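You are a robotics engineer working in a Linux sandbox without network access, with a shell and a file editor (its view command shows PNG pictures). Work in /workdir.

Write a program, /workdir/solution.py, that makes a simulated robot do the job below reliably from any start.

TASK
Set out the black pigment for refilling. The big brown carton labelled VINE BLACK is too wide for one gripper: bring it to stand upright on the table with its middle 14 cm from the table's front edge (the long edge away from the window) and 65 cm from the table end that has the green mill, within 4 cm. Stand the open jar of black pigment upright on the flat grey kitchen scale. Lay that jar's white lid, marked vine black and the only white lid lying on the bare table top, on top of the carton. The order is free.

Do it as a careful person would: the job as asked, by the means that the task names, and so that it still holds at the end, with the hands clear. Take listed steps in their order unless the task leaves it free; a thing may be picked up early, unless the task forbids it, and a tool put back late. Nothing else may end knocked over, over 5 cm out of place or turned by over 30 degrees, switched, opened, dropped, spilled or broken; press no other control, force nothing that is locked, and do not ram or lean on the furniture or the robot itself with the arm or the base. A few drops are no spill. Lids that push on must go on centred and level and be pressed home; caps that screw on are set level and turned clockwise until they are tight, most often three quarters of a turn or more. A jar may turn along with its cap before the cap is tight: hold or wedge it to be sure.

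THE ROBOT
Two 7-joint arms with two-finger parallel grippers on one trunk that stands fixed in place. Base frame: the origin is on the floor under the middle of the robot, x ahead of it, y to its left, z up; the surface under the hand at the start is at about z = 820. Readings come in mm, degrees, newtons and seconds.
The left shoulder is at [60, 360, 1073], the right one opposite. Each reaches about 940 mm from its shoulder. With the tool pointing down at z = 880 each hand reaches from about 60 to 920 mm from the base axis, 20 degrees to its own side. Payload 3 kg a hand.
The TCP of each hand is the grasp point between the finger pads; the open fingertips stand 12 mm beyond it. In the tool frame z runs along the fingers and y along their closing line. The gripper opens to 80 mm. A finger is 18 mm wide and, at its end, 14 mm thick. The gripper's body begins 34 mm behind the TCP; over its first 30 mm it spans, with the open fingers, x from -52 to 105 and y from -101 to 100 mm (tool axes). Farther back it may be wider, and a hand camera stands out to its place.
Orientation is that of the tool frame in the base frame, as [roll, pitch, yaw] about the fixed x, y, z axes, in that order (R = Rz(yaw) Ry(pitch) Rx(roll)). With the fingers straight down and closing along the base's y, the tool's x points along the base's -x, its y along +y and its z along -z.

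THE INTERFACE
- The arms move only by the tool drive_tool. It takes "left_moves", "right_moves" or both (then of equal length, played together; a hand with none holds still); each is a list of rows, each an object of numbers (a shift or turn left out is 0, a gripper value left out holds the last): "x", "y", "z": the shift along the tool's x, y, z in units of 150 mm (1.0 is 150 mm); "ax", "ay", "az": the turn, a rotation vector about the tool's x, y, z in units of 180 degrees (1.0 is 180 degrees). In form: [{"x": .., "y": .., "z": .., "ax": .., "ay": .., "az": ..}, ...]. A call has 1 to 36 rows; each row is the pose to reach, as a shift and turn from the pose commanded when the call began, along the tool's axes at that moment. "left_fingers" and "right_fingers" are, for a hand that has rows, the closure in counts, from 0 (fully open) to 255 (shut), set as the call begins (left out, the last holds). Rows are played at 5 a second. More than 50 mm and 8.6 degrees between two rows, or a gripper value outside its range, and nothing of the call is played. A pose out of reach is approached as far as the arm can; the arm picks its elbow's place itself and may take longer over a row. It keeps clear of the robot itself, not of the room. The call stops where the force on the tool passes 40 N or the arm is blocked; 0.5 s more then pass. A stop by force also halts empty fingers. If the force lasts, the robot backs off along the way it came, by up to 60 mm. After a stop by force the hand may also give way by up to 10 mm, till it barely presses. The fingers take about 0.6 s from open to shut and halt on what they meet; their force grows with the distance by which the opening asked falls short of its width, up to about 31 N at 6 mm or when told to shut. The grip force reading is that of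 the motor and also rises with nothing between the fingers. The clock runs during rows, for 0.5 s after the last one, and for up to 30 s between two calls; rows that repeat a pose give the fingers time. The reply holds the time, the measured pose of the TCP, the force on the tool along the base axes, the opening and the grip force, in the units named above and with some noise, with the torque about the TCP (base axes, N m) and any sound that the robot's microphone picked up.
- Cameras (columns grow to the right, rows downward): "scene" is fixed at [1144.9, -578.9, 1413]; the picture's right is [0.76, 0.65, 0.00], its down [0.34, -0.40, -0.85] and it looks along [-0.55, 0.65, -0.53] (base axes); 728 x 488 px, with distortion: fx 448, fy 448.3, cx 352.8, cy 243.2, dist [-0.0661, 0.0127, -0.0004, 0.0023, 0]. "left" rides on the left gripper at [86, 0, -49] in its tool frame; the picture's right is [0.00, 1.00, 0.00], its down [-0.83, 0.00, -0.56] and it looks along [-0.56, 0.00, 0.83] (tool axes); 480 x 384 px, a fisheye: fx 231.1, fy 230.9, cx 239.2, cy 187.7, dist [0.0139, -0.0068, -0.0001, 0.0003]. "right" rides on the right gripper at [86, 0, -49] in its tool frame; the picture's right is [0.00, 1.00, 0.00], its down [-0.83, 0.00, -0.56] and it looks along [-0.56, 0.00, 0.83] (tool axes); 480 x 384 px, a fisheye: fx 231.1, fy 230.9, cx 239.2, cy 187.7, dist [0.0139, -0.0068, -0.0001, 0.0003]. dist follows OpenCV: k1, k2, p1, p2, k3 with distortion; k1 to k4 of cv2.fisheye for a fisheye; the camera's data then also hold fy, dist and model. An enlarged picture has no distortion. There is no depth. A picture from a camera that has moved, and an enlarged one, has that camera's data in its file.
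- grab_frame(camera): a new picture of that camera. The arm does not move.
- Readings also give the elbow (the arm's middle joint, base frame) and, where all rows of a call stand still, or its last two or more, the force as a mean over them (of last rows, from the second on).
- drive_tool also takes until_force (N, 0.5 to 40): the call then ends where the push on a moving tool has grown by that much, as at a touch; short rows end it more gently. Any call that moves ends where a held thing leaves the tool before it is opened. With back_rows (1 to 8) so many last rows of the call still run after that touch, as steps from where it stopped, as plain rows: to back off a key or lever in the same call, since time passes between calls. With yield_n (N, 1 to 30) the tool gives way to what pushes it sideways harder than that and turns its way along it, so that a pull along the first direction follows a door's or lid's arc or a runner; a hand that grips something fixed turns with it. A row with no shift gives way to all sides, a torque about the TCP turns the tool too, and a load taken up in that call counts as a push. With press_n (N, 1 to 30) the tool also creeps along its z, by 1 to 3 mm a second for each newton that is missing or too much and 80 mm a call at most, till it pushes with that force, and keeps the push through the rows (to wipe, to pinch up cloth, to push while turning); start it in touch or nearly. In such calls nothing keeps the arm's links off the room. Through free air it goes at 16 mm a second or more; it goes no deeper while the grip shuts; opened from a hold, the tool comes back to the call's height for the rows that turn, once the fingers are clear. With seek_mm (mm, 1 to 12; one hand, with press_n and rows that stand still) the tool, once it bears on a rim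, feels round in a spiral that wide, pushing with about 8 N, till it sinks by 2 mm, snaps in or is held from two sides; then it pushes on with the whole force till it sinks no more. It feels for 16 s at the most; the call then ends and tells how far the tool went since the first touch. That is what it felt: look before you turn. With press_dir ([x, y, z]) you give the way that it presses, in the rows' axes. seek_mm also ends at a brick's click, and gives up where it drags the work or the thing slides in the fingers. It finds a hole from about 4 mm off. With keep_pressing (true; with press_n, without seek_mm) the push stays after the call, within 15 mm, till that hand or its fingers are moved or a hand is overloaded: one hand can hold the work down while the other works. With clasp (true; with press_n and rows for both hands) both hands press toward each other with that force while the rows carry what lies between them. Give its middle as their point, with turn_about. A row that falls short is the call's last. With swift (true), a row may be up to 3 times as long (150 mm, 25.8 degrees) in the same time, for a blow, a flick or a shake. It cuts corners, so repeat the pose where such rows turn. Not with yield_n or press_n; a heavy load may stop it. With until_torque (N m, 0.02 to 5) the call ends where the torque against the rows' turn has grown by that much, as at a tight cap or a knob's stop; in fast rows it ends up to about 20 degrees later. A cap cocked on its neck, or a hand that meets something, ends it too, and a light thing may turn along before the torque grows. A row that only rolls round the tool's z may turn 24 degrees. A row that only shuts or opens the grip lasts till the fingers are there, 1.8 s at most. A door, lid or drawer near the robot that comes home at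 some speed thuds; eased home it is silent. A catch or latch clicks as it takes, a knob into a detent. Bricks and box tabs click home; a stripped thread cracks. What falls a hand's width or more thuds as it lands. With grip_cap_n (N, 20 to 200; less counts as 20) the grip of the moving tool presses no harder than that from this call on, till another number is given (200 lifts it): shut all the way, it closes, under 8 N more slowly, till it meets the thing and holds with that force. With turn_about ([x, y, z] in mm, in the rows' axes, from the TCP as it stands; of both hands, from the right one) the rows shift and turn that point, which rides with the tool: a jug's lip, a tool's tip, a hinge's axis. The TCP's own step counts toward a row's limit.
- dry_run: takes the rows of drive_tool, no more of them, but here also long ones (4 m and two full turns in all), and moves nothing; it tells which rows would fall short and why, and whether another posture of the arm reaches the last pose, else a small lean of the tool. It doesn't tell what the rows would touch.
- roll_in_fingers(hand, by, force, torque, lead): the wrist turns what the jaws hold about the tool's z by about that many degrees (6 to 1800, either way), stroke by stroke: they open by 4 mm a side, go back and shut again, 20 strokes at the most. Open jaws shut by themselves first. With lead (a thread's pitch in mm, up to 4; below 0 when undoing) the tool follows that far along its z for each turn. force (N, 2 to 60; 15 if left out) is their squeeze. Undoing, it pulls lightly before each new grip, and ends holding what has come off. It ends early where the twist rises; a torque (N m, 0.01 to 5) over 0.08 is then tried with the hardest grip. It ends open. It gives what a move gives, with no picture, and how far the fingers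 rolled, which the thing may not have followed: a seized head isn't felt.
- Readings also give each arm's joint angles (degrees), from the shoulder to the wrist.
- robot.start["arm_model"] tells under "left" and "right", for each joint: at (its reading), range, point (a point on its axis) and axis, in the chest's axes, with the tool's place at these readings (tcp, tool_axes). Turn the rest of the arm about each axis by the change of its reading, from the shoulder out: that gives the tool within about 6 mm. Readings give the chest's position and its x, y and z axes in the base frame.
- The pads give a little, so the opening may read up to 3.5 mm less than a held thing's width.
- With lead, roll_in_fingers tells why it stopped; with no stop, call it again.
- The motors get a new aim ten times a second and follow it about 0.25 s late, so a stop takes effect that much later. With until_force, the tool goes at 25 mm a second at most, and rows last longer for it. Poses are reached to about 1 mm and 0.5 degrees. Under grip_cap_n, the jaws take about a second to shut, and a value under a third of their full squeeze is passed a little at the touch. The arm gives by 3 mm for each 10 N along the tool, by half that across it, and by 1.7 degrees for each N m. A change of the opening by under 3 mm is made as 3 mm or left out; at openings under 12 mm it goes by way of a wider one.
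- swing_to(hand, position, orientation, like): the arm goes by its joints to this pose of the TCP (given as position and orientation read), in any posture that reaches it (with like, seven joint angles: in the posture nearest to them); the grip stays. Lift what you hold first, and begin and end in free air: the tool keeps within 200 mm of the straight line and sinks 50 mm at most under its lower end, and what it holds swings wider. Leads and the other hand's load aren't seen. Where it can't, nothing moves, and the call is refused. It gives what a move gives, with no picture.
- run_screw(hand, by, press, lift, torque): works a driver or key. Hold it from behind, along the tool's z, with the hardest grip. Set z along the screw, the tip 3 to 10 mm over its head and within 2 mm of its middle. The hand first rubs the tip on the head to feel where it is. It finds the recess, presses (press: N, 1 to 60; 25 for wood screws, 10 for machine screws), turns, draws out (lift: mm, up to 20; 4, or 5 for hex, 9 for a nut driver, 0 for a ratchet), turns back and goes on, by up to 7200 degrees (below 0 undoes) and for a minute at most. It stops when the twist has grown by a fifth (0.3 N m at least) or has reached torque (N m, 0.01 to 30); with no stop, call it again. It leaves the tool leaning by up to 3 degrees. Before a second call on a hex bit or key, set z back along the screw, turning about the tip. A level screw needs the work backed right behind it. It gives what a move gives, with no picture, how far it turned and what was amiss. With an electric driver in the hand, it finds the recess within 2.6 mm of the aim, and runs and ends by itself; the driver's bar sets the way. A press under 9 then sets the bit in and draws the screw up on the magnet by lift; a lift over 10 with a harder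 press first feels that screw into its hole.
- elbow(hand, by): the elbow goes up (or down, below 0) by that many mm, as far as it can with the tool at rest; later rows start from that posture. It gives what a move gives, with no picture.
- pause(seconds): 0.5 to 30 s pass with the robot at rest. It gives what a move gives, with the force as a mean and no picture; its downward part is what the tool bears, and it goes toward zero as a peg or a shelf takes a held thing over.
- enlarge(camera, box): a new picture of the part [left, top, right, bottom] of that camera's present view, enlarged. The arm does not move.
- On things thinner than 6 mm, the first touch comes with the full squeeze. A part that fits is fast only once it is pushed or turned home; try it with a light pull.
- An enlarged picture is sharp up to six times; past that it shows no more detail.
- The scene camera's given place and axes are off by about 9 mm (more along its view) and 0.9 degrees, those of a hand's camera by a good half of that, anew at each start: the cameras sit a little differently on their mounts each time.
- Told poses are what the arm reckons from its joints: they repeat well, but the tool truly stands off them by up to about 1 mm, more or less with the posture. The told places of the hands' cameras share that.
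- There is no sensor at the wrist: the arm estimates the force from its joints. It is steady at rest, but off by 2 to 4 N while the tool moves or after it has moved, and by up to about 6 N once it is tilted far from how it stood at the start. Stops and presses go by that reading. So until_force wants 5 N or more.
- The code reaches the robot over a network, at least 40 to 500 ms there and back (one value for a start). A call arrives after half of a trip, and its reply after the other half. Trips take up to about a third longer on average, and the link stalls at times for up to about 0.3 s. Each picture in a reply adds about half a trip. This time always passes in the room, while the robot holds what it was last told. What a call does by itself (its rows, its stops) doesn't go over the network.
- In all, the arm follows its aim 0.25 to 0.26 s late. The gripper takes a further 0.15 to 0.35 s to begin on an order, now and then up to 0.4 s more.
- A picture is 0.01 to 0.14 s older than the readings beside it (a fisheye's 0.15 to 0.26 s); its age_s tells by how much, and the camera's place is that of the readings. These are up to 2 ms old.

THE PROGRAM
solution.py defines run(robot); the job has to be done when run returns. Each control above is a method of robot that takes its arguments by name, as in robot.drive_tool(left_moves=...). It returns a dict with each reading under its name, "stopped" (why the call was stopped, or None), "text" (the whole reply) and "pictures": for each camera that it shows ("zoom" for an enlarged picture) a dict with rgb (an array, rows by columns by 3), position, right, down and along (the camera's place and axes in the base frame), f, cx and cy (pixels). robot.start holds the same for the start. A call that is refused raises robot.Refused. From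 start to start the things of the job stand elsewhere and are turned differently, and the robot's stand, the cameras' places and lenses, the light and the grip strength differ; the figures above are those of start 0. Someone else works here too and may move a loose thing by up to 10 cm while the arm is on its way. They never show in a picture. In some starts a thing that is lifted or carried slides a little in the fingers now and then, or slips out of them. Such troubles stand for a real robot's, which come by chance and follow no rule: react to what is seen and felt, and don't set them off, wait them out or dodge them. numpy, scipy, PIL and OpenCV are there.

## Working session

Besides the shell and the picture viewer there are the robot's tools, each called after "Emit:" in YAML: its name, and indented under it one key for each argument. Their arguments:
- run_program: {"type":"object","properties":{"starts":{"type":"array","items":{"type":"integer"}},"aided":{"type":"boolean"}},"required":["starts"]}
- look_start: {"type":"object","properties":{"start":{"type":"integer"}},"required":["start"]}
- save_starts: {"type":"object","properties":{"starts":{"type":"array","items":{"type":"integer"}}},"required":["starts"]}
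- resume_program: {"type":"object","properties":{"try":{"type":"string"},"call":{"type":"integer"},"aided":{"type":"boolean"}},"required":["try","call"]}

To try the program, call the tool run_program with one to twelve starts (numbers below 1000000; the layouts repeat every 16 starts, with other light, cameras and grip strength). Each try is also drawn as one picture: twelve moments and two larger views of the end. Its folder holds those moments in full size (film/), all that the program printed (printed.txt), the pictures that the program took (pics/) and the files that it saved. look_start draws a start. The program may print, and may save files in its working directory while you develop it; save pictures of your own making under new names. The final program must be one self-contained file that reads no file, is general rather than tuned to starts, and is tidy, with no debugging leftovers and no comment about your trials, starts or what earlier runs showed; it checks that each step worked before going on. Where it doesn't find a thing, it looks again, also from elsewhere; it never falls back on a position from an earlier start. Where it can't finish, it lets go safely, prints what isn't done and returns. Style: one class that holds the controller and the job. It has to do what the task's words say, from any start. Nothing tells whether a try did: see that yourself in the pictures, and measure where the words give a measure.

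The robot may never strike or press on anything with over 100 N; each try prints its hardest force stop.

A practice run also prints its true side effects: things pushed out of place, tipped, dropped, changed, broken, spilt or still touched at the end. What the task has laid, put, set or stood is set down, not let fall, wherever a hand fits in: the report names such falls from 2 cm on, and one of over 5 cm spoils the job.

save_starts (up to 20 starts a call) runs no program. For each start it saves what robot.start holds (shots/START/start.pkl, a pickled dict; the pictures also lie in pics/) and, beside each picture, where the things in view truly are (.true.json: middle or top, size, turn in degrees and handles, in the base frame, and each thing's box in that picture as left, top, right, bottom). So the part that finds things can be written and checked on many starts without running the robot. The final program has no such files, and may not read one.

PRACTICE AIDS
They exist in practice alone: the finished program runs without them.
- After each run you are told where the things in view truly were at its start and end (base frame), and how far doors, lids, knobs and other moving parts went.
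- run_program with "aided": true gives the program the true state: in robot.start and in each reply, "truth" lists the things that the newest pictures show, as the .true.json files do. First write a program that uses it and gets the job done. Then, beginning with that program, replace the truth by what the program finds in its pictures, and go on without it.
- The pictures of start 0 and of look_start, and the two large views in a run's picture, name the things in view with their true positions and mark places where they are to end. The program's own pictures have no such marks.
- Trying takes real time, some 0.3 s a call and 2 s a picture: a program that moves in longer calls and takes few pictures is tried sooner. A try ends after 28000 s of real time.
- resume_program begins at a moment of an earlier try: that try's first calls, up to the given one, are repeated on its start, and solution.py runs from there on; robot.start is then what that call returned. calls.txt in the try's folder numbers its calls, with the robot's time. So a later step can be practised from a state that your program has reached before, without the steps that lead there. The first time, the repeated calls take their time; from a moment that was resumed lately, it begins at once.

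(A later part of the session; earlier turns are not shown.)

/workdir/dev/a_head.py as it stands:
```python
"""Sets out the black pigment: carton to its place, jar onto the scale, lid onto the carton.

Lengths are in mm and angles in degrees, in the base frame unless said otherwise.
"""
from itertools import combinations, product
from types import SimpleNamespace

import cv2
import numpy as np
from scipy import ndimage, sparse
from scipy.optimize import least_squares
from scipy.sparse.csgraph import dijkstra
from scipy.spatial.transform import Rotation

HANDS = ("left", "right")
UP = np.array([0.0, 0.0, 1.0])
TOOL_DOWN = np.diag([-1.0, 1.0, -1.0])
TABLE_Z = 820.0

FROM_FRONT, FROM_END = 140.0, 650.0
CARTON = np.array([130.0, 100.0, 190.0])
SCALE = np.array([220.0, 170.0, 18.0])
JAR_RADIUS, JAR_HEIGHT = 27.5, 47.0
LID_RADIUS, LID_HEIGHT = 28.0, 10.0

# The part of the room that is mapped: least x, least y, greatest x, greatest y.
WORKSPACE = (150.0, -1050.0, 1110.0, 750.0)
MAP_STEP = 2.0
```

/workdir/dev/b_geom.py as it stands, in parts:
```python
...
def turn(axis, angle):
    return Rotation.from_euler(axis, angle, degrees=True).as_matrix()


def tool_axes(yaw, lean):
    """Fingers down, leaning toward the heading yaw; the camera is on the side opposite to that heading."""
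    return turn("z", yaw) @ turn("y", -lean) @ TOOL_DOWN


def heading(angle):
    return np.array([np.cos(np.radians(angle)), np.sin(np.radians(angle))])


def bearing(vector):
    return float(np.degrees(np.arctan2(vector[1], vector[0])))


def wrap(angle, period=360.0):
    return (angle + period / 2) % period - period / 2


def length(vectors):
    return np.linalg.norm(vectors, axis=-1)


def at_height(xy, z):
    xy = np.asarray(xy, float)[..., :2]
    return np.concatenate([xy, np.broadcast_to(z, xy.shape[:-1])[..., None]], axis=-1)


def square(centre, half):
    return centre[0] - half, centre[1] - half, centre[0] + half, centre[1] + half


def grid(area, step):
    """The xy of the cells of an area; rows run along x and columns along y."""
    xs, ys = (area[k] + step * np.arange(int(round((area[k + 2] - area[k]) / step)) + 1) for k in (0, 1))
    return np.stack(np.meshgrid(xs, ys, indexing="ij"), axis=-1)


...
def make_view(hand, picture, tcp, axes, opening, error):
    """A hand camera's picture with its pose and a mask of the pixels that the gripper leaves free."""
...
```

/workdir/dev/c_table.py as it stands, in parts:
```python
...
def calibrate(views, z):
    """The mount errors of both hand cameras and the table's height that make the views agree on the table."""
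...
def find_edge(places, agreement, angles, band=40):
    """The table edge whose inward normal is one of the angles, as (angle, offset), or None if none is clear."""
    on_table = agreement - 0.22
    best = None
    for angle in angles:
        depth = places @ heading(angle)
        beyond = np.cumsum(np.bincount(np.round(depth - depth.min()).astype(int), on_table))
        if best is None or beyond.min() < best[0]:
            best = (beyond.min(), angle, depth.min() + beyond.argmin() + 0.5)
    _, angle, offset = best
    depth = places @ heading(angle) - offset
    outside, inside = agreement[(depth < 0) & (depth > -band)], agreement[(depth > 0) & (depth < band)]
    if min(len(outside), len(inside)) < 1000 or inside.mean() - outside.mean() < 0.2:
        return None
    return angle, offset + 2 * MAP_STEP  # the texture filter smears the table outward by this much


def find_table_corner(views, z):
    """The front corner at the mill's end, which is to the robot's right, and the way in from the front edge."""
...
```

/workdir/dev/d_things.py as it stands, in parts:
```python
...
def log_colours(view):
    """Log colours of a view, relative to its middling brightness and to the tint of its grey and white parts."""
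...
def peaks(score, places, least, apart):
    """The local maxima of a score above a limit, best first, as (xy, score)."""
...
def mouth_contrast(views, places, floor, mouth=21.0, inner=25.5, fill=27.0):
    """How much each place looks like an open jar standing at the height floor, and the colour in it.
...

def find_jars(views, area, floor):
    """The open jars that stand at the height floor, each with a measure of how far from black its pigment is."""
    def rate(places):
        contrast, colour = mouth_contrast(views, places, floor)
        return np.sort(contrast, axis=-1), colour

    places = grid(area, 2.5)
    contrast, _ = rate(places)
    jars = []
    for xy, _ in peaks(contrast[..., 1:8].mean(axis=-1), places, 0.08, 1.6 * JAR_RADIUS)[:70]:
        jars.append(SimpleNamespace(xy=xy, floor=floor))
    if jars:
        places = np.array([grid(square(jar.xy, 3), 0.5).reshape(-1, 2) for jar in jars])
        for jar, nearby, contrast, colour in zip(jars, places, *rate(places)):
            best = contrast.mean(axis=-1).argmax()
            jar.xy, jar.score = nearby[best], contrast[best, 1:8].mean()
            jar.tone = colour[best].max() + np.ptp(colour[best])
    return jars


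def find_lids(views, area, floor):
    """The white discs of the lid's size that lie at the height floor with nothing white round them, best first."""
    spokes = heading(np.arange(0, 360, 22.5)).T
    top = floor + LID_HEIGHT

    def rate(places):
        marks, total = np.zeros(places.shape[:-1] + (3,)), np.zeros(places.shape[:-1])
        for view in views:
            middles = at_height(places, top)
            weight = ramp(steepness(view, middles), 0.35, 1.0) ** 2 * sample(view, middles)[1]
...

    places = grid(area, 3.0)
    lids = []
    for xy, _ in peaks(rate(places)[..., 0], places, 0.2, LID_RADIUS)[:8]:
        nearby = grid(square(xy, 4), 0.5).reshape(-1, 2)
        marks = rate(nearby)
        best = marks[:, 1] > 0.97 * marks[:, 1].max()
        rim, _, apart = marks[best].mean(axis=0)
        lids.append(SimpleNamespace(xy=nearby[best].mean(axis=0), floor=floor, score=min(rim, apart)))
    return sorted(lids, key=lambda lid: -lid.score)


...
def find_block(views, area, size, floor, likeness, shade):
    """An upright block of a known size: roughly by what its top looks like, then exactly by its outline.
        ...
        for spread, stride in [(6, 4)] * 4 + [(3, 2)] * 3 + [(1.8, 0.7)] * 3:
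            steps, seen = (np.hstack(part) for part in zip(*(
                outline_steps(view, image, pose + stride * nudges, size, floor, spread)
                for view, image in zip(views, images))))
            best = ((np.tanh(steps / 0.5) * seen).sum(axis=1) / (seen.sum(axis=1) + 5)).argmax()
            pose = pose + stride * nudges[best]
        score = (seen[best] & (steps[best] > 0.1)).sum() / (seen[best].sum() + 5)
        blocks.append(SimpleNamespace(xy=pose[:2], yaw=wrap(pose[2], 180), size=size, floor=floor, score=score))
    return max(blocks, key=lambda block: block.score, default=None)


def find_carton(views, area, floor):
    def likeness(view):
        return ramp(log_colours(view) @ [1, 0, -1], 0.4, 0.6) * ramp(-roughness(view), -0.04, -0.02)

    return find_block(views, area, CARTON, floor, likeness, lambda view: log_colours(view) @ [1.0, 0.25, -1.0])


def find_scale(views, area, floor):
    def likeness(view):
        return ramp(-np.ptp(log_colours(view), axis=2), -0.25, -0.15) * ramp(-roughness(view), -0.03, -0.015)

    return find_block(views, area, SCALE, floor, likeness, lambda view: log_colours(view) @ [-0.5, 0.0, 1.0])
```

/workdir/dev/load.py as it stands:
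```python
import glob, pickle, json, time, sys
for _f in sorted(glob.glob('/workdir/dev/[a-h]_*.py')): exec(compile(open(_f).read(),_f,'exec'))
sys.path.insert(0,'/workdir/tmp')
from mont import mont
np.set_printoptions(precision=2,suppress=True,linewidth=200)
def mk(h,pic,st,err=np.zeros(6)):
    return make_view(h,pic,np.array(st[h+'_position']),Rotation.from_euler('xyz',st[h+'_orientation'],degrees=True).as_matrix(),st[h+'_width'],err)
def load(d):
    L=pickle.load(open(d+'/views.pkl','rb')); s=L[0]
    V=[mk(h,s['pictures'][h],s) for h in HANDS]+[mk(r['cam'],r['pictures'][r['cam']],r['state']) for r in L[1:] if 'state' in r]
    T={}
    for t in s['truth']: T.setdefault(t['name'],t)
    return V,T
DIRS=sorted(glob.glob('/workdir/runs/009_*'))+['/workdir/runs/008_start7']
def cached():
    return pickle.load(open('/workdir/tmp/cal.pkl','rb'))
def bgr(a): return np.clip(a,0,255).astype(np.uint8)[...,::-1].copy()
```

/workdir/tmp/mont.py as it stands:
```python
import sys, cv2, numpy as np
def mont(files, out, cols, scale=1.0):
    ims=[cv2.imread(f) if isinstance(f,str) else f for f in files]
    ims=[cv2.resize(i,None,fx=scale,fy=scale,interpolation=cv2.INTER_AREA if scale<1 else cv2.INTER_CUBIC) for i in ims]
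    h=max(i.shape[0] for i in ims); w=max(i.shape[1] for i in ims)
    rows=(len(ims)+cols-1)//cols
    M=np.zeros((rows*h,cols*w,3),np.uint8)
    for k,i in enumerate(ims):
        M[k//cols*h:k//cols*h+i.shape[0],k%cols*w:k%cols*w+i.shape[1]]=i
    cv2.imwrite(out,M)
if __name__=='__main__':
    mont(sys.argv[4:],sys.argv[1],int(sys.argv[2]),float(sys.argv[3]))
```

View /workdir/tmp/m.png

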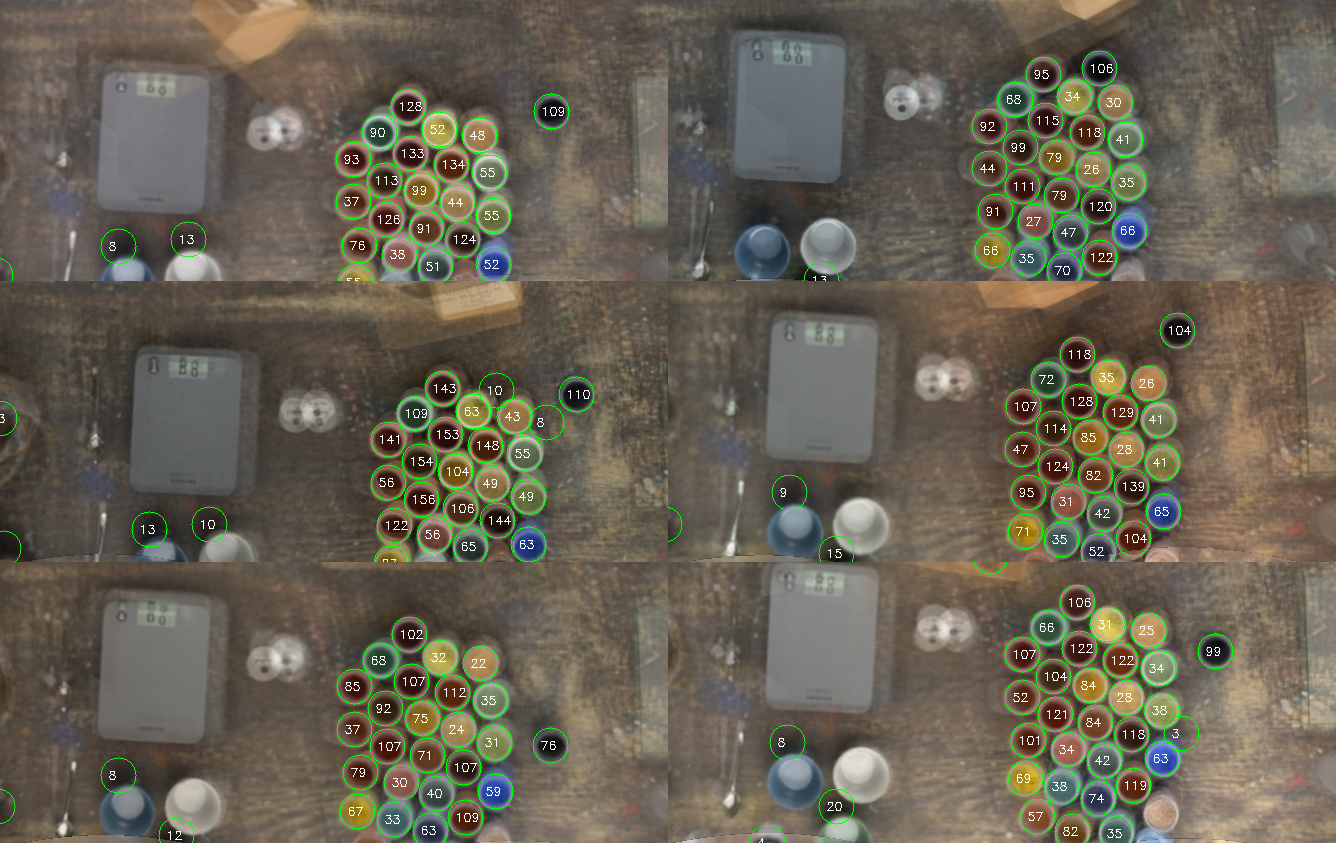

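```bash
cd /workdir; python3 - <<'E'
s=open('dev/c_table.py').read()
s=s.replace("offset + 2 * MAP_STEP  #","offset + MAP_STEP  #")
open('dev/c_table.py','w').write(s)
s=open('dev/d_things.py').read()
old=s[s.index('def find_jars'):s.index('def find_lids')]
s=s.replace(old,'''def find_jars(views, area, floor):
    """The open jars that stand at the height floor; the lower a jar's tone, the blacker its pigment."""
    def rate(places):
        contrast, colour = mouth_contrast(views, places, floor)
        return np.sort(contrast, axis=-1)[..., 1:8].mean(axis=-1), contrast.mean(axis=-1), colour

    places = grid(area, 2.5)
    rough = peaks(rate(places)[0], places, 0.06, 1.6 * JAR_RADIUS)[:70]
    if not rough:
        return []
    places = np.array([grid(square(xy, 3), 0.5).reshape(-1, 2) for xy, _ in rough])
    jars = []
    for nearby, all_round, overall, colour in zip(places, *rate(places)):
        best = overall.argmax()
        pale = colour[best].max() > 0.55
        if all_round[best] > (0.08 if pale else 0.25):
            jars.append(SimpleNamespace(xy=nearby[best], floor=floor, radius=JAR_RADIUS, height=JAR_HEIGHT,
                                        score=all_round[best], tone=colour[best].max() + np.ptp(colour[best])))
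    return jars


def blackest(jars):
    return min((jar for jar in jars if jar.tone < -0.55 and jar.score > 0.4), key=lambda jar: jar.tone, default=None)


''')
s=s.replace('''with nothing white round them, best first."""''','''with nothing white round them."""''')
s=s.replace('''        lids.append(SimpleNamespace(xy=nearby[best].mean(axis=0), floor=floor, score=min(rim, apart)))
    return sorted(lids, key=lambda lid: -lid.score)
''','''        lids.append(SimpleNamespace(xy=nearby[best].mean(axis=0), floor=floor, radius=LID_RADIUS, height=LID_HEIGHT,
                                    score=min(rim, apart)))
    return lids


def clearest(things, least):
    return max((thing for thing in things if thing.score > least), key=lambda thing: thing.score, default=None)
''')
s=s.replace("    return max(blocks, key=lambda block: block.score, default=None)\n","    return clearest(blocks, 0.7)\n")
s=s.replace('''    return find_block(views, area, SCALE, floor, likeness, lambda view: log_colours(view) @ [-0.5, 0.0, 1.0])
''','''    plate = np.array([*SCALE[:2], 2.0])
    scale = find_block(views, area, plate, floor + SCALE[2] - plate[2], likeness,
                       lambda view: log_colours(view) @ [-1.0, 0.0, 1.5])
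    if scale:
        scale.size, scale.floor = SCALE, floor
    return scale
''')
open('dev/d_things.py','w').write(s)
s=open('dev/a_head.py').read()
s=s.rstrip('\n')+'''

UPPER_ARM, FOREARM, WRIST_BACK, WRIST_ASIDE = 326.6, 392.8, 207.0, 88.0
TWIST_RANGE = {"left": (-209.0, 119.0), "right": (-119.0, 209.0)}
FULL_OPENING = 80.0
MAX_ROWS, ROW_TIME = 36, 0.2

TRAVEL_HEIGHT = 290.0
CARRY_GAP = 15.0
CLASP_HEIGHT, CLASP_FORCE, CLASP_OPENING, CLASP_LIFT = 138.0, 27.0, 50.0, 20.0

# Poses to look from, as (x, y, height over the table, yaw, lean) for the left and for the right hand.
EDGE_LOOKS = (((620, 380, 330, 0, -28), (470, -690, 320, -30, -28)),
              ((740, 300, 300, -175, -20), (540, -700, 320, 50, -15)),
              ((520, 300, 330, 70, -15), (500, -480, 320, 85, -28)))
MORE_EDGE_LOOKS = (((450, 300, 380, 0, -28), (400, -850, 380, 40, -28)),
                   ((450, 100, 380, -90, -20), (520, -820, 380, -40, -28)))
WORK_LOOKS = (((730, 370, 295, -90, -20), (720, -170, 300, 175, -22)),
              ((660, 130, 320, -90, -8), (540, -230, 350, 90, -15)),
              ((740, 450, 300, -175, -22), (640, -30, 340, 20, -22)),
              ((560, 330, 350, 0, -22), (660, -380, 320, 90, -22)),
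              ((740, 130, 300, -190, -22), (420, -250, 380, 20, -20)))


'''
open('dev/a_head.py','w').write(s)
E
cat > dev/e_plan.py <<'E'
# ---------------------------------------------------------------- room to move

def side_gap(thing, xy):
    """How far places are from a block's or a round thing's sides; below 0 within them."""
    if hasattr(thing, "radius"):
        return length(xy - thing.xy) - thing.radius
    beyond = np.abs((xy - thing.xy) @ turn("z", thing.yaw)[:2, :2]) - thing.size[:2] / 2
    return length(np.maximum(beyond, 0)) + np.minimum(beyond.max(axis=-1), 0)


def top_of(thing):
    return thing.floor + (thing.height if hasattr(thing, "radius") else thing.size[2])


def clearance(balls, things):
    """The least gap between balls (x, y, z, radius) and things."""
    least = np.inf
    for thing in things:
        beyond = np.column_stack([side_gap(thing, balls[:, :2]), balls[:, 2] - top_of(thing)])
        least = min(least, (length(np.maximum(beyond, 0)) + np.minimum(beyond.max(axis=1), 0) - balls[:, 3]).min())
    return least


def unit_across(vector, axis):
    across = vector - axis * (vector @ axis)
    return across / length(across)


def placed(balls, tcp, axes):
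    balls = np.array(balls, float)
    return np.column_stack([tcp + balls[:, :3] @ axes.T, balls[:, 3]])


def finger_balls(tcp, axes, opening):
    section = ((0, 12), (14, 12), (0, -4), (14, -4), (20, -9), (26, -15), (26, -34))
    return placed([(x, side * (opening / 2 + y), z, 0) for x, side, (y, z) in product((-9, 0, 9), (-1, 1), section)],
                  tcp, axes)


def arm_balls(shoulder, tcp, axes):
    """Balls that stand for the gripper's body, the wrist and the forearm, and the reach that the arm has to spare."""
    body = [*product((-30, 0, 30), np.linspace(-101, 101, 11), (-34, -80, -125), [0]),
            *product((-52, 65, 85, 105), (-22, 0, 22), (-34, -80), [0]), (0, 0, -140, 80), (0, 0, -WRIST_BACK, 60)]
    flange = tcp - WRIST_BACK * axes[:, 2]
    wrist = flange + WRIST_ASIDE * unit_across(shoulder - flange, axes[:, 2])
    span = length(wrist - shoulder)
    out = (wrist - shoulder) / span
    along = min((span ** 2 + UPPER_ARM ** 2 - FOREARM ** 2) / (2 * span), UPPER_ARM)
    elbow = shoulder + along * out + np.sqrt(UPPER_ARM ** 2 - along ** 2) * unit_across(UP, out)
    forearm = [(*(wrist + share * (elbow - wrist) + aside * np.cross(UP, out)), 58)
               for share, aside in product(np.linspace(0, 0.6, 7), (0, 75))]
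    return np.vstack([placed(body, tcp, axes), forearm]), UPPER_ARM + FOREARM - span


def twist_of(hand, shoulder, tcp, axes):
    """About how far the last joint is turned in a pose."""
    home = unit_across(shoulder - tcp, axes[:, 2])
    twist = np.degrees(np.arctan2(np.cross(home, axes[:, 0]) @ -axes[:, 2], home @ axes[:, 0]))
    middle = np.mean(TWIST_RANGE[hand])
    return middle + wrap(twist - middle)


def plan_route(start, goal, room):
    """Corners of a way over the table that keeps off things; room tells the free gap at any places."""
    step = 6.0
    low, high = np.minimum(start, goal) - 250, np.maximum(start, goal) + 250
    low = start - step * np.round((start - low) / step)
    places = grid((*low, *high), step)

    def toll(points):
        return 1 + 200 * np.exp(-np.maximum(room(points), -30) / 6)

    def cost(first, second):
        points = np.linspace(first, second, int(length(second - first) / 2) + 2)
        return toll((points[1:] + points[:-1]) / 2).mean() * length(second - first)

    tolls, cells = toll(places).ravel(), np.arange(places[..., 0].size).reshape(places.shape[:2])
    places, inner = places.reshape(-1, 2), cells[2:-2, 2:-2].ravel()
    ends = np.concatenate([inner + i * cells.shape[1] + j for i, j in
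                           ((0, 1), (1, -2), (1, -1), (1, 0), (1, 1), (1, 2), (2, -1), (2, 1))])
    starts = np.resize(inner, ends.shape)
    costs = length(places[ends] - places[starts]) * (tolls[ends] + tolls[starts]) / 2
    first, cell = (length(places - xy).argmin() for xy in (start, goal))
    _, before = dijkstra(sparse.csr_matrix((costs, (starts, ends)), (len(places),) * 2), directed=False,
                         indices=first, return_predecessors=True)
    way = [np.asarray(goal, float)]
    while cell != first and before[cell] != first:
        cell = before[cell]
        way.append(places[cell])
    way = [np.asarray(start, float)] + way[::-1]
    spent = np.cumsum([0] + [cost(a, b) for a, b in zip(way, way[1:])])
    corners = [0]
    while corners[-1] < len(way) - 1:
        here = corners[-1]
        corners.append(next(k for k in range(len(way) - 1, here, -1)
                            if cost(way[here], way[k]) <= spent[k] - spent[here] + 25))
    return [way[k] for k in corners]


E
cat > dev/f_job.py <<'E'
# ---------------------------------------------------------------- the robot and its job

class PigmentJob:
    """Looks over the table, does the first part of the job that is still open, and looks again, until all is done.

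    A step that goes amiss raises RuntimeError; the hands then let go and the next look decides how to go on.
    """

    def __init__(self, robot):
        self.robot = robot
        self.readings = robot.start
        chest, chest_axes = np.array(robot.start["chest position"]), np.array(robot.start["chest axes"])
        self.shoulder = {hand: chest + robot.start["arm_model"][hand]["point"][0] @ chest_axes for hand in HANDS}
        self.mount_error = {hand: np.zeros(6) for hand in HANDS}
        self.table_z = TABLE_Z
        self.corner = self.carton = self.scale = self.jar = self.lid = None
        self.other_jars = []

    # ------------------------------------------------------------ moving

    def pose(self, hand):
        return np.array(self.readings[f"{hand}_position"], float), turn("xyz", self.readings[f"{hand}_orientation"])

    def opening(self, hand):
        return self.readings[f"{hand}_width"]

    def rows(self, paths):
        """The rows of drive_tool for a list of poses for each hand."""
        moves = {}
        for hand, path in paths.items():
            tcp, axes = self.pose(hand)
            steps = [[*((there - tcp) @ axes / 150), *(Rotation.from_matrix(axes.T @ turned).as_rotvec() / np.pi)]
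                     for there, turned in path]
            moves[f"{hand}_moves"] = [dict(zip(("x", "y", "z", "ax", "ay", "az"), map(float, step))) for step in steps]
        return moves

    def drive(self, paths, **options):
        """Plays lists of poses and tells why they were stopped, if they were."""
        for first in range(0, max(map(len, paths.values())), MAX_ROWS):
            part = {hand: path[first:first + MAX_ROWS] for hand, path in paths.items()}
            self.readings = self.robot.drive_tool(**self.rows(part), **options)
            if self.readings["stopped"]:
                return self.readings["stopped"]
            if any(length(self.pose(hand)[0] - path[-1][0]) > 25 for hand, path in part.items()):
                return "a hand fell short of its pose"
        return None

    def in_reach(self, paths):
        return "every row is in reach" in self.robot.dry_run(**self.rows(paths))["text"]

    @staticmethod
    def paced(ways, speed, spin=33.0, eased=True):
        """Poses, one for each row, along ways given as functions of 0 to 1; speeds are per second."""
        needed = 1.0
        for way in ways.values():
            marks = [way(share) for share in np.linspace(0, 1, 13)]
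            for (tcp, axes), (there, turned) in zip(marks, marks[1:]):
                angle = np.degrees(Rotation.from_matrix(axes.T @ turned).magnitude())
                needed = max(needed, 12 * max(length(there - tcp) / speed, angle / spin) / ROW_TIME)
        pace = np.ones(int(np.ceil(needed)))
        if eased:
            pace = np.convolve(pace, np.ones(5))
        shares = [*(np.cumsum(pace) / pace.sum()), 1.0]
        return {hand: [way(share) for share in shares] for hand, way in ways.items()}

    def straight_way(self, hand, there, turned=None):
        tcp, axes = self.pose(hand)
        spin = np.zeros(3) if turned is None else Rotation.from_matrix(turned @ axes.T).as_rotvec()
        return lambda share: (tcp + share * (there - tcp), Rotation.from_rotvec(share * spin).as_matrix() @ axes)

    def swinging_way(self, hand, there, turned):
        """A straight way on which the hand turns the way round that its last joint allows."""
        tcp, axes = self.pose(hand)
        shoulder = self.shoulder[hand]
        first, last = twist_of(hand, shoulder, tcp, axes), twist_of(hand, shoulder, there, turned)

        def way(share):
            place = tcp + share * (there - tcp)
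            along = axes[:, 2] + share * (turned[:, 2] - axes[:, 2])
            along /= length(along)
            twist = Rotation.from_rotvec(-along * (first + share * (last - first)), degrees=True)
            across = twist.apply(unit_across(shoulder - place, along))
            return place, np.column_stack([across, np.cross(along, across), along])

        return way

    def move(self, goals, speed=150.0, swing=False, **options):
        """Takes hands to poses (a place and, if it is to change, the axes) through what ought to be free air."""
        make_way = self.swinging_way if swing else self.straight_way
        for _ in range(2):
            ways = {hand: make_way(hand, *goal) for hand, goal in goals.items()}
            stopped = self.drive(self.paced(ways, speed), **options)
            if all(length(self.pose(hand)[0] - goal[0]) < 6 for hand, goal in goals.items()) and not stopped:
                return
            if stopped and "as was asked" not in stopped:
                break
        raise RuntimeError(stopped or "a hand fell short of its pose")

    def shift(self, hands, offset, speed=150.0, **options):
        self.move({hand: (self.pose(hand)[0] + offset,) for hand in hands}, speed, **options)

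    def rise(self, hands):
        level = self.table_z + TRAVEL_HEIGHT
        low = {hand: (at_height(self.pose(hand)[0], level),) for hand in hands if self.pose(hand)[0][2] < level - 20}
        if low:
            self.drive(self.paced({hand: self.straight_way(hand, *goal) for hand, goal in low.items()}, 150))
        if any(self.pose(hand)[0][2] < level - 50 for hand in hands):
            raise RuntimeError("a hand could not rise")

    def travel(self, goals):
        """Takes empty hands to poses that lie above everything in their way."""
        self.rise(goals)
        self.move(goals, 200, swing=True)

    def set_fingers(self, hands, opening):
        closure = {f"{hand}_fingers": int(round(255 * (1 - opening / FULL_OPENING))) for hand in hands}
        self.drive({hand: [self.pose(hand)] * 6 for hand in hands}, **closure)

    def touch_down(self, hand, lowest):
        """Lowers a hand till it meets the same resistance twice, and tells whether it did above the height lowest."""
        touched = np.inf
        for _ in range(6):
            way = self.straight_way(hand, at_height(self.pose(hand)[0], lowest))
            stopped = self.drive(self.paced({hand: way}, 9, eased=False), until_force=6)
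            if not stopped or "as was asked" not in stopped:
                return False
            if touched - self.pose(hand)[0][2] < 1.0:
                return True
            touched = self.pose(hand)[0][2]
        return False

    # ------------------------------------------------------------ looking

    def view_of(self, hand, picture):
        return make_view(hand, picture, *self.pose(hand), self.opening(hand), self.mount_error[hand])

    def look(self, hands=HANDS):
        self.readings = self.robot.pause(seconds=0.5)
        return [self.view_of(hand, self.robot.grab_frame(camera=hand)["pictures"][hand]) for hand in hands]

    def look_from(self, poses):
        try:
            self.travel({hand: (np.array([x, y, self.table_z + height]), tool_axes(yaw, lean))
                         for hand, (x, y, height, yaw, lean) in zip(HANDS, poses)})
        except RuntimeError as trouble:
            print(f"Looking from where the hands got to: {trouble}")
        return self.look()

    def survey(self):
        """Calibrates the hand cameras on the table top and finds the table's edges."""
        views = [self.view_of(hand, self.robot.start["pictures"][hand]) for hand in HANDS]
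        for looks in (EDGE_LOOKS + WORK_LOOKS[:2], MORE_EDGE_LOOKS):
            for poses in looks:
                views += self.look_from(poses)
            for _ in range(2):
                self.mount_error, self.table_z = calibrate(views, self.table_z)
            self.corner = find_table_corner(views, self.table_z)
            if self.corner:
                break
        return views

    def support_at(self, xy):
        """The carton or the scale if it is at that place, else None for the table."""
        return next((block for block in (self.carton, self.scale) if block and side_gap(block, xy) < 0), None)

    def find_resting(self, finder, views, area, blocks):
        """What a finder sees on the table and on top of blocks."""
        things = [thing for thing in finder(views, area, self.table_z) if self.support_at(thing.xy) is None]
        for block in filter(None, blocks):
            on_top = finder(views, square(block.xy, length(block.size[:2]) / 2), top_of(block))
            things += [thing for thing in on_top if self.support_at(thing.xy) is block]
        return things

    def take_stock(self, views):
        """Finds the things of the job in views and tells whether all were seen."""
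        area = (250.0, -560.0, 1040.0, 720.0)
        self.carton = find_carton(views, area, self.table_z)
        self.scale = find_scale(views, area, self.table_z)
        jars = self.find_resting(find_jars, views, area, [self.scale])
        self.jar = blackest(jars)
        self.other_jars = [jar for jar in jars if jar is not self.jar]
        self.lid = clearest(self.find_resting(find_lids, views, area, [self.scale, self.carton]), 0.35)
        return all((self.carton, self.scale, self.jar, self.lid))

    def look_round(self):
        """Looks over the work from two places, and from more while something is missing."""
        views = self.look_from(WORK_LOOKS[0])
        for poses in WORK_LOOKS[1:]:
            views += self.look_from(poses)
            if self.take_stock(views):
                return

    def obstacles(self, but):
        things = [self.carton, self.scale, self.jar, self.lid, *self.other_jars]
        return [thing for thing in things if thing and thing is not but]

    def from_front(self, xy):
        return (xy - self.corner.xy) @ heading(self.corner.yaw)

    # ------------------------------------------------------------ the carton

    def carton_goal(self):
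        return self.corner.xy + FROM_FRONT * heading(self.corner.yaw) + FROM_END * heading(self.corner.yaw + 90)

    def clasp_poses(self, clasp, xy, yaw, gap, height):
        """Both hands' poses at a gap from the faces of a carton at xy, the left one toward the heading yaw."""
        return {hand: (at_height(xy + (clasp.half + gap) * heading(side), self.table_z + height),
                       tool_axes(side, -clasp.lean)) for hand, side in zip(HANDS, (yaw, yaw - 180))}

    def plan_clasp(self):
        """Which faces to clasp, how far to lean the hands, and the stations (xy, yaw) of the carry."""
        carton, radius = self.carton, length(CARTON[:2]) / 2
        things = [thing for thing in self.obstacles(carton) if self.support_at(thing.xy) is not carton]
        route = plan_route(carton.xy, self.carton_goal(), lambda xy: np.min(
            [self.from_front(xy) + 20] + [side_gap(thing, xy) for thing in things], axis=0) - radius)
        places = [route[0]]
        for first, second in zip(route, route[1:]):
            places += list(np.linspace(first, second, int(length(second - first) / 125) + 2)[1:])
        done = np.cumsum([0, *length(np.diff(places, axis=0))])
        faces = [(90 + wrap(carton.yaw + 90 * k - 90, 180), CARTON[k] / 2) for k in (0, 1)]
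        choices = sorted(product(faces, (76, 66, 56), (1.0, 0.5, 0.0)),
                         key=lambda choice: abs(choice[0][0] - 90) - choice[1] - 10 * choice[2])
        for (yaw, half), lean, squaring in choices:
            swing = np.clip(squaring * (self.corner.yaw + 90 - yaw), -done[-1] / 3, done[-1] / 3)
            clasp = SimpleNamespace(half=half, lean=lean, stations=list(zip(places, yaw + swing * done / done[-1])))
            above = self.clasp_poses(clasp, carton.xy, yaw, 90, TRAVEL_HEIGHT)
            poses = [self.clasp_poses(clasp, carton.xy, yaw, 75, CLASP_HEIGHT)]
            poses += [self.clasp_poses(clasp, *station, 15, CLASP_HEIGHT) for station in clasp.stations]
            poses += [self.clasp_poses(clasp, *clasp.stations[-1], 60, height) for height in (CLASP_HEIGHT, TRAVEL_HEIGHT)]
            if self.in_reach({hand: [*map(self.swinging_way(hand, *above[hand]), np.linspace(0.2, 1, 5)),
                                     *(pose[hand] for pose in poses)] for hand in HANDS}):
                return clasp
        raise RuntimeError("the hands cannot reach round the carton")

    def confirm_carton(self, hands=HANDS, within=12.0):
        """Makes sure that the carton still stands where it was seen, and takes its place anew."""
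        seen = find_carton(self.look(hands), square(self.carton.xy, 240), self.table_z)
        if not seen or length(seen.xy - self.carton.xy) > within or abs(wrap(seen.yaw - self.carton.yaw, 180)) > within / 3:
            raise RuntimeError("the carton is not where it was")
        return seen.xy

    def hand_gap(self):
        return length(self.pose("left")[0] - self.pose("right")[0])

    def upward_force(self):
        return sum(self.readings[f"{hand}_force"][2] for hand in HANDS)

    def move_clasped(self, offset, angle=0.0, force=CLASP_FORCE):
        """Shifts what is between the hands, and turns it about the vertical through its middle."""
        middle = (self.pose("left")[0] + self.pose("right")[0]) / 2

        def way_from(tcp, axes):
            return lambda share: (middle + share * offset + turn("z", share * angle) @ (tcp - middle),
                                  turn("z", share * angle) @ axes)

        ways = {hand: way_from(*self.pose(hand)) for hand in HANDS}
        stopped = self.drive(self.paced(ways, 28, spin=5), clasp=True, press_n=force)
        if stopped:
            raise RuntimeError(stopped)

    def carry_carton(self, clasp):
        """Clasps the carton between the fingertips, carries it just over the table and stands it down."""
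        unloaded = self.upward_force()
        for force in (8, CLASP_FORCE):
            self.move_clasped(np.zeros(3), force=force)
        gap = self.hand_gap()
        if abs(gap - 2 * clasp.half - 29) > 9:
            raise RuntimeError("the hands did not meet the carton's faces")
        self.move_clasped(CLASP_LIFT * UP)
        for (_, before), (xy, yaw) in zip(clasp.stations, clasp.stations[1:]):
            middle = (self.pose("left")[0] + self.pose("right")[0]) / 2
            self.move_clasped(at_height(xy - middle[:2], 0.0), yaw - before)
            if abs(self.hand_gap() - gap) > 8 or unloaded - self.upward_force() < 8:
                print("The carton has slid down between the hands.")
                break
        for _ in range(int(CLASP_LIFT / 4) + 1):
            if unloaded - self.upward_force() < 3:
                break
            self.move_clasped(-4 * UP)
        self.move_clasped(np.zeros(3), force=3)

    def set_out_carton(self):
        clasp = self.plan_clasp()
        xy, yaw = clasp.stations[0]
        self.travel(self.clasp_poses(clasp, xy, yaw, 90, TRAVEL_HEIGHT))
        self.move(self.clasp_poses(clasp, self.confirm_carton(), yaw, 75, CLASP_HEIGHT), 50, until_force=9)
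        xy = self.confirm_carton()
        self.set_fingers(HANDS, CLASP_OPENING)
        try:
            self.move(self.clasp_poses(clasp, xy, yaw, 22, CLASP_HEIGHT), 40, until_force=8)
            self.carry_carton(clasp)
        finally:
            apart = unit_across(self.pose("left")[0] - self.pose("right")[0], UP)
            self.drive(self.paced({hand: self.straight_way(hand, self.pose(hand)[0] + side * 45 * apart)
                                   for hand, side in zip(HANDS, (1, -1))}, 30))
            self.rise(HANDS)
            self.set_fingers(HANDS, FULL_OPENING)

    # ------------------------------------------------------------ the jar and the lid

    def grasp_pose(self, grasp, xy, floor):
        """The hand's pose with the grasped thing resting at xy; the last joint stays as it is from place to place."""
        yaw = bearing(xy - self.shoulder[grasp.hand][:2]) + grasp.twist
        return at_height(xy, floor + grasp.height), tool_axes(yaw, grasp.lean)

    def grasp_cost(self, grasp, thing, target, floor):
        """How awkward it is to pick a thing up and set it down with a grasp; infinite where it cannot be done."""
        cost = abs(grasp.lean) / 10 + max(grasp.lean, 0) / 20 + (FULL_OPENING - grasp.opening) / 10
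        for xy, level in ((thing.xy, thing.floor), (target, floor)):
            tcp, axes = self.grasp_pose(grasp, xy, level)
            arm, spare = arm_balls(self.shoulder[grasp.hand], tcp, axes)
            if spare < 6:
                return np.inf
            things = [other for other in self.obstacles(thing) if other is self.carton or side_gap(other, xy) < 150]
            beside = [other for other in things if top_of(other) > level + 3]
            finger_room = clearance(finger_balls(tcp, axes, grasp.opening), beside)
            arm_room = min(clearance(arm, things), (arm[:, 2] - arm[:, 3]).min() - self.table_z)
            if finger_room < -2 or arm_room < 4:
                return np.inf
            cost += 20 * np.exp(-finger_room / 4) + 20 * np.exp(-arm_room / 7) + 6 * np.exp(-spare / 10)
        return cost

    def plan_grasp(self, thing, target, floor):
        """The best grasp with which one hand can take a thing to the target, or None."""
        rated = []
        for hand, lean, opening in product(HANDS, (0, -8, 8, -16, 16, -24, -32), (FULL_OPENING, 68.0)):
            tips = 12 * np.cos(np.radians(lean)) + 9 * abs(np.sin(np.radians(lean)))
            height = max(thing.height - 21, tips + 1.5)
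            for twist in np.arange(TWIST_RANGE[hand][0] + 14, TWIST_RANGE[hand][1] - 13, 10):
                grasp = SimpleNamespace(hand=hand, twist=twist, lean=lean, opening=opening, height=height)
                rated.append((self.grasp_cost(grasp, thing, target, floor), grasp))
        for cost, grasp in sorted(rated, key=lambda entry: entry[0])[:25]:
            if np.isinf(cost):
                break
            level = self.table_z + TRAVEL_HEIGHT
            way = self.swinging_way(grasp.hand, *self.grasp_pose(grasp, thing.xy, level - grasp.height))
            carry = max(thing.floor, floor) + CARRY_GAP
            stations = ((thing.xy, thing.floor), (thing.xy, carry), (target, carry), (target, floor))
            self.make_way_for(grasp.hand)
            if self.in_reach({grasp.hand: [*map(way, np.linspace(0.2, 1, 5)),
                                           *(self.grasp_pose(grasp, *station) for station in stations)]}):
                return grasp
        return None

    def make_way_for(self, hand):
        """Draws the other hand back to its own side, its camera toward the work."""
        other, side = ("right", -1) if hand == "left" else ("left", 1)
        aside = np.array([480.0, side * 440.0, self.table_z + 360])
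        if length(self.pose(other)[0] - aside) > 20:
            self.travel({other: (aside, tool_axes(-side * 90, 10))})

    def sight(self, hand, thing):
        """Where the jar or the lid now is, as seen by the hand over it."""
        views, area = self.look([hand]), square(thing.xy, 60)
        if thing is self.jar:
            seen = blackest(find_jars(views, area, thing.floor))
        else:
            seen = clearest(find_lids(views, area, thing.floor), 0.25)
        if not seen or length(seen.xy - thing.xy) > 8:
            raise RuntimeError("it is not where it was")
        return seen.xy

    def holds(self, grasp, thing):
        return -5.5 < self.opening(grasp.hand) - 2 * thing.radius < 4

    def pick_up(self, grasp, thing):
        """Comes down on a thing, looking at it twice on the way, and shuts the fingers on it."""
        hand = grasp.hand
        self.travel({hand: self.grasp_pose(grasp, thing.xy, self.table_z + TRAVEL_HEIGHT - grasp.height)})
        if grasp.opening < FULL_OPENING:
            self.set_fingers([hand], grasp.opening)
        sightings = []
        for hover in (110, 50 + 2.5 * max(grasp.lean, 0)):
            self.move({hand: self.grasp_pose(grasp, thing.xy, thing.floor + hover)}, 120)
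            sightings.append(self.sight(hand, thing))
        self.move({hand: self.grasp_pose(grasp, np.mean(sightings, axis=0), thing.floor + 38)}, 60)
        self.move({hand: self.grasp_pose(grasp, np.mean(sightings, axis=0), thing.floor)}, 22, until_force=7)
        self.set_fingers([hand], 0)
        if not self.holds(grasp, thing):
            raise RuntimeError("the fingers did not close on it")

    def carry(self, grasp, thing, stations):
        """Takes the held thing through stations (xy, height of its foot)."""
        for xy, level in stations:
            self.move({grasp.hand: self.grasp_pose(grasp, xy, level)}, 90)
            if not self.holds(grasp, thing):
                raise RuntimeError("it has slipped in the fingers")

    def set_down(self, grasp):
        """Stands whatever the hand holds on what lies under it, lets go and rises."""
        hand = grasp.hand
        if 5 < self.opening(hand) < grasp.opening - 5:
            support = self.support_at(self.pose(hand)[0][:2])
            rest = (top_of(support) if support else self.table_z) + grasp.height
            self.touch_down(hand, rest - 8)
        self.set_fingers([hand], grasp.opening)
        self.shift([hand], 45 * UP, 60)
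        self.rise([hand])
        if grasp.opening < FULL_OPENING:
            self.set_fingers([hand], FULL_OPENING)

    def take(self, grasp, thing, stations):
        try:
            self.pick_up(grasp, thing)
            self.carry(grasp, thing, [(self.pose(grasp.hand)[0][:2], stations[0][1]), *stations[1:]])
        finally:
            self.set_down(grasp)

    def relay_place(self):
        """A free place on the table where one hand can leave the jar for the other."""
        places = grid((350, -300, 850, 500), 10).reshape(-1, 2)
        margins = [self.from_front(places) - 100, side_gap(self.carton, places) - 130]
        margins += [side_gap(thing, places) - 60 for thing in self.obstacles(self.jar)]
        margins += [790 - length(places - shoulder[:2]) for shoulder in self.shoulder.values()]
        return places[np.argmax(np.minimum(np.min(margins, axis=0), 45) - length(places - self.scale.xy) / 20)]

    def jar_stations(self, grasp, target):
        """A low way for the open jar that goes round the other things instead of over them."""
        things = [thing for thing in self.obstacles(self.jar) if thing is not self.scale]
        finger = 40 * self.grasp_pose(grasp, self.jar.xy, 0)[1][:2, 1]

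        def room(xy):
            gaps = [side_gap(thing, xy + offset) - radius for thing in things
                    for offset, radius in ((0, JAR_RADIUS), (finger, 14), (-finger, 14))]
            return np.min([*gaps, side_gap(self.carton, xy) - 110, self.from_front(xy) - 60], axis=0)

        def level(xy):
            return self.table_z + CARRY_GAP + SCALE[2] * (side_gap(self.scale, xy) < 60)

        route = plan_route(self.jar.xy, target, room)
        stations = [(route[0], level(route[0]))]
        for first, second in zip(route, route[1:]):
            places = np.linspace(first, second, int(length(second - first) / 5) + 2)
            for before, after in zip(places, places[1:]):
                if level(before) != level(after):
                    stations += [(before, level(before)), (before, level(after))]
            stations.append((second, level(second)))
        return stations

    def set_out_jar(self):
        """Takes the jar to the scale or, if no hand reaches both, to where the other hand can take it on."""
        for target, floor in ((self.scale.xy, top_of(self.scale)), (self.relay_place(), self.table_z)):
            grasp = self.plan_grasp(self.jar, target, floor)
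            if grasp:
                return self.take(grasp, self.jar, self.jar_stations(grasp, target))
        raise RuntimeError("no hand can get at the jar")

    def set_out_lid(self):
        grasp = self.plan_grasp(self.lid, self.carton.xy, top_of(self.carton))
        if not grasp:
            raise RuntimeError("no hand can get at the lid")
        over = top_of(self.carton) + CARRY_GAP
        self.take(grasp, self.lid, [(self.lid.xy, over + 10), (self.carton.xy, over)])

    # ------------------------------------------------------------ the job

    def open_parts(self):
        """The parts of the job that the last look did not show done, as (name, step, what the step needs)."""
        def rests_on(thing, block, margin):
            return thing and block and thing.floor > self.table_z and side_gap(block, thing.xy) < -margin

        parts = (
            ("the carton at its place", self.set_out_carton, (self.corner, self.carton),
             self.corner and self.carton and length(self.carton.xy - self.carton_goal()) < 20),
            ("the jar on the scale", self.set_out_jar, (self.corner, self.carton, self.scale, self.jar),
             rests_on(self.jar, self.scale, 55)),
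            ("the lid on the carton", self.set_out_lid, (self.carton, self.lid),
             rests_on(self.lid, self.carton, 22)))
        return [part[:3] for part in parts if not part[3]]

    def work(self, tries=8):
        if not self.take_stock(self.survey()):
            self.look_round()
        tried = []
        while True:
            ready = [(name, step) for name, step, needs in self.open_parts() if all(needs) and tried.count(name) < tries]
            if not ready:
                break
            name, step = ready[0]
            tried.append(name)
            try:
                step()
            except (RuntimeError, self.robot.Refused) as trouble:
                print(f"Setback with {name}: {trouble}")
            self.look_round()
        left_open = [name for name, _, _ in self.open_parts()]
        print("Not done: " + "; ".join(left_open) if left_open else "Done.")


def run(robot):
    PigmentJob(robot).work()
E
cat > dev/debug.py <<'E'


# ---- development harness
import pickle as _pk, time as _tm
def run(robot):
    log=open('log.txt','w'); stocks=[]
    def P(*a): print(*a,file=log,flush=True)
    def r1(v): return [round(float(x),1) for x in v]
    def truth(r):
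        out=[];seen=set()
        for t in r.get('truth',[]):
            n=t['name']
            if n in('stock carton','jar lid','pigment jar') and n not in seen:
                seen.add(n); out.append('%s %s y%d t%d'%(n.split()[-1],[int(x) for x in t['centre']],t['yaw'],t['tilt']))
        return out
    class W:
        start=robot.start; Refused=robot.Refused; n=0; last=[]
        def __getattr__(s,name):
            def f(**kw):
                r=getattr(robot,name)(**kw); W.n+=1
                tr=truth(r); ch=[t for t in tr if t not in W.last]; W.last=tr or W.last
                if name=='drive_tool':
                    hs=[h for h in HANDS if h+'_moves' in kw]
                    P('  #%d t%.0f n%d'%(W.n,r['t'],len(kw[hs[0]+'_moves'])),' '.join('%s=%s'%(k[-7:],v) for k,v in kw.items() if 'moves' not in k),*['%s%s F%s w%.1f'%(h[0].upper(),r1(r[h+'_position']),[round(x) for x in r[h+'_force']],r[h+'_width']) for h in hs],'STOP '+r['stopped'][:130] if r['stopped'] else '',*ch)
                elif name=='dry_run': P('  #%d dry'%W.n,r['text'][:200])
                elif ch: P('  #%d'%W.n,name,*ch)
                return r
            return f
    def desc(t): return t and '%s z%.0f s%.2f%s'%(r1(t.xy),t.floor,t.score,' y%.1f'%t.yaw if hasattr(t,'yaw') else ' tone%.2f'%t.tone if hasattr(t,'tone') else '')
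    class D(PigmentJob):
        def look(s,hands=HANDS):
            v=super().look(hands); stocks.append((W.n,[SimpleNamespace(**{**vars(x),'rgb':x.rgb.astype(np.uint8)}) for x in v],s.readings.get('truth'),s.table_z,{k:v for k,v in s.readings.items() if k not in('pictures','truth')})); return v
        def take_stock(s,v):
            t=_tm.process_time(); r=super().take_stock(v)
            P('STOCK',len(v),'goal',s.corner and r1(s.carton_goal()),'| carton',desc(s.carton),'| scale',desc(s.scale),'| jar',desc(s.jar),'| lid',desc(s.lid),'| others',len(s.other_jars),'%.1fs'%(_tm.process_time()-t)); return r
        def plan_grasp(s,th,*a):
            t=_tm.process_time(); g=super().plan_grasp(th,*a); P('GRASP to',r1(a[0]),g and {k:(v if isinstance(v,str) else round(float(v),1)) for k,v in vars(g).items()},g and 'cost %.1f'%s.grasp_cost(g,th,*a),'%.1fs'%(_tm.process_time()-t)); return g
        def plan_clasp(s):
            c=super().plan_clasp(); P('CLASP',c.half,c.lean,[(r1(a),round(b)) for a,b in c.stations]); return c
    for nm in ('find_carton','find_jars','find_lids'):
        def wrapf(fn,nm=nm):
            def g(v,*a):
                r=fn(v,*a)
                if len(v)<=2: P('  SEE',nm,[desc(x) for x in (r if isinstance(r,list) else [r])][:3])
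                return r
            return g
        globals()[nm]=wrapf(globals()[nm])
    import builtins
    globals()['print']=lambda *a,**k: (builtins.print(*a,**k), 'file' in k or builtins.print('PRINT',*a,file=log))
    t0=_tm.time(); job=D(W())
    try: job.work()
    finally:
        P('real',round(_tm.time()-t0)); _pk.dump((job.mount_error,stocks),open('looks.pkl','wb'))
E
cat > build.sh <<'E'
cd /workdir; cat dev/[a-f]_*.py > solution.py; [ "$1" = d ] && cat dev/debug.py >> solution.py; python3 -c "import ast;ast.parse(open('/workdir/solution.py').read())"
E
bash build.sh d; cat > tmp/t5.py <<'E'
exec(open('/workdir/dev/load.py').read())
for name,V,T,z,A,e in cached():
    n=int(name.split('start')[1])%16
    st=pickle.load(open(f'/workdir/shots/{n}/start.pkl','rb'))
    j=PigmentJob(SimpleNamespace(start=st)); j.table_z=z; j.corner=find_table_corner(V,z); j.in_reach=lambda p:True; j.make_way_for=lambda h:None
    ok=j.take_stock(V); c=j.plan_clasp()
    f=lambda g,*a: g and (g.hand[0],int(g.twist),g.lean,g.opening,round(float(j.grasp_cost(g,*a)),1))
    print(name,ok,'scale',j.scale.xy-T['kitchen scale pan']['top'][:2],'%.2f'%j.scale.score,len(j.other_jars),len(c.stations),end=' ')
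    j.carton.yaw+=c.stations[-1][1]-c.stations[0][1]; j.carton.xy=j.carton_goal(); r=j.relay_place(); t=time.time()
    a=(j.jar,j.scale.xy,z+18); print('direct',f(j.plan_grasp(*a),*a),end=' ')
    a=(j.jar,r,z); g=j.plan_grasp(*a); print('relay',r,f(g,*a),len(j.jar_stations(g,r)),end=' '); j.jar.xy=r
    a=(j.jar,j.scale.xy,z+18); g=j.plan_grasp(*a); print(f(g,*a),g and [s[0].astype(int).tolist() for s in j.jar_stations(g,j.scale.xy)][1:-1],end=' '); j.jar.xy=j.scale.xy; j.jar.floor=z+18
    a=(j.lid,j.carton.xy,z+190); print('lid',f(j.plan_grasp(*a),*a),'%.1fs'%(time.time()-t))
E
python3 tmp/t5.py
```

```text
Traceback (most recent call last):
  File "/workdir/tmp/t5.py", line 8, in <module>
    print(name,ok,'scale',j.scale.xy-T['kitchen scale pan']['top'][:2],'%.2f'%j.scale.score,len(j.other_jars),len(c.stations),end=' ')
                          ^^^^^^^^^^
AttributeError: 'NoneType' object has no attribute 'xy'
```

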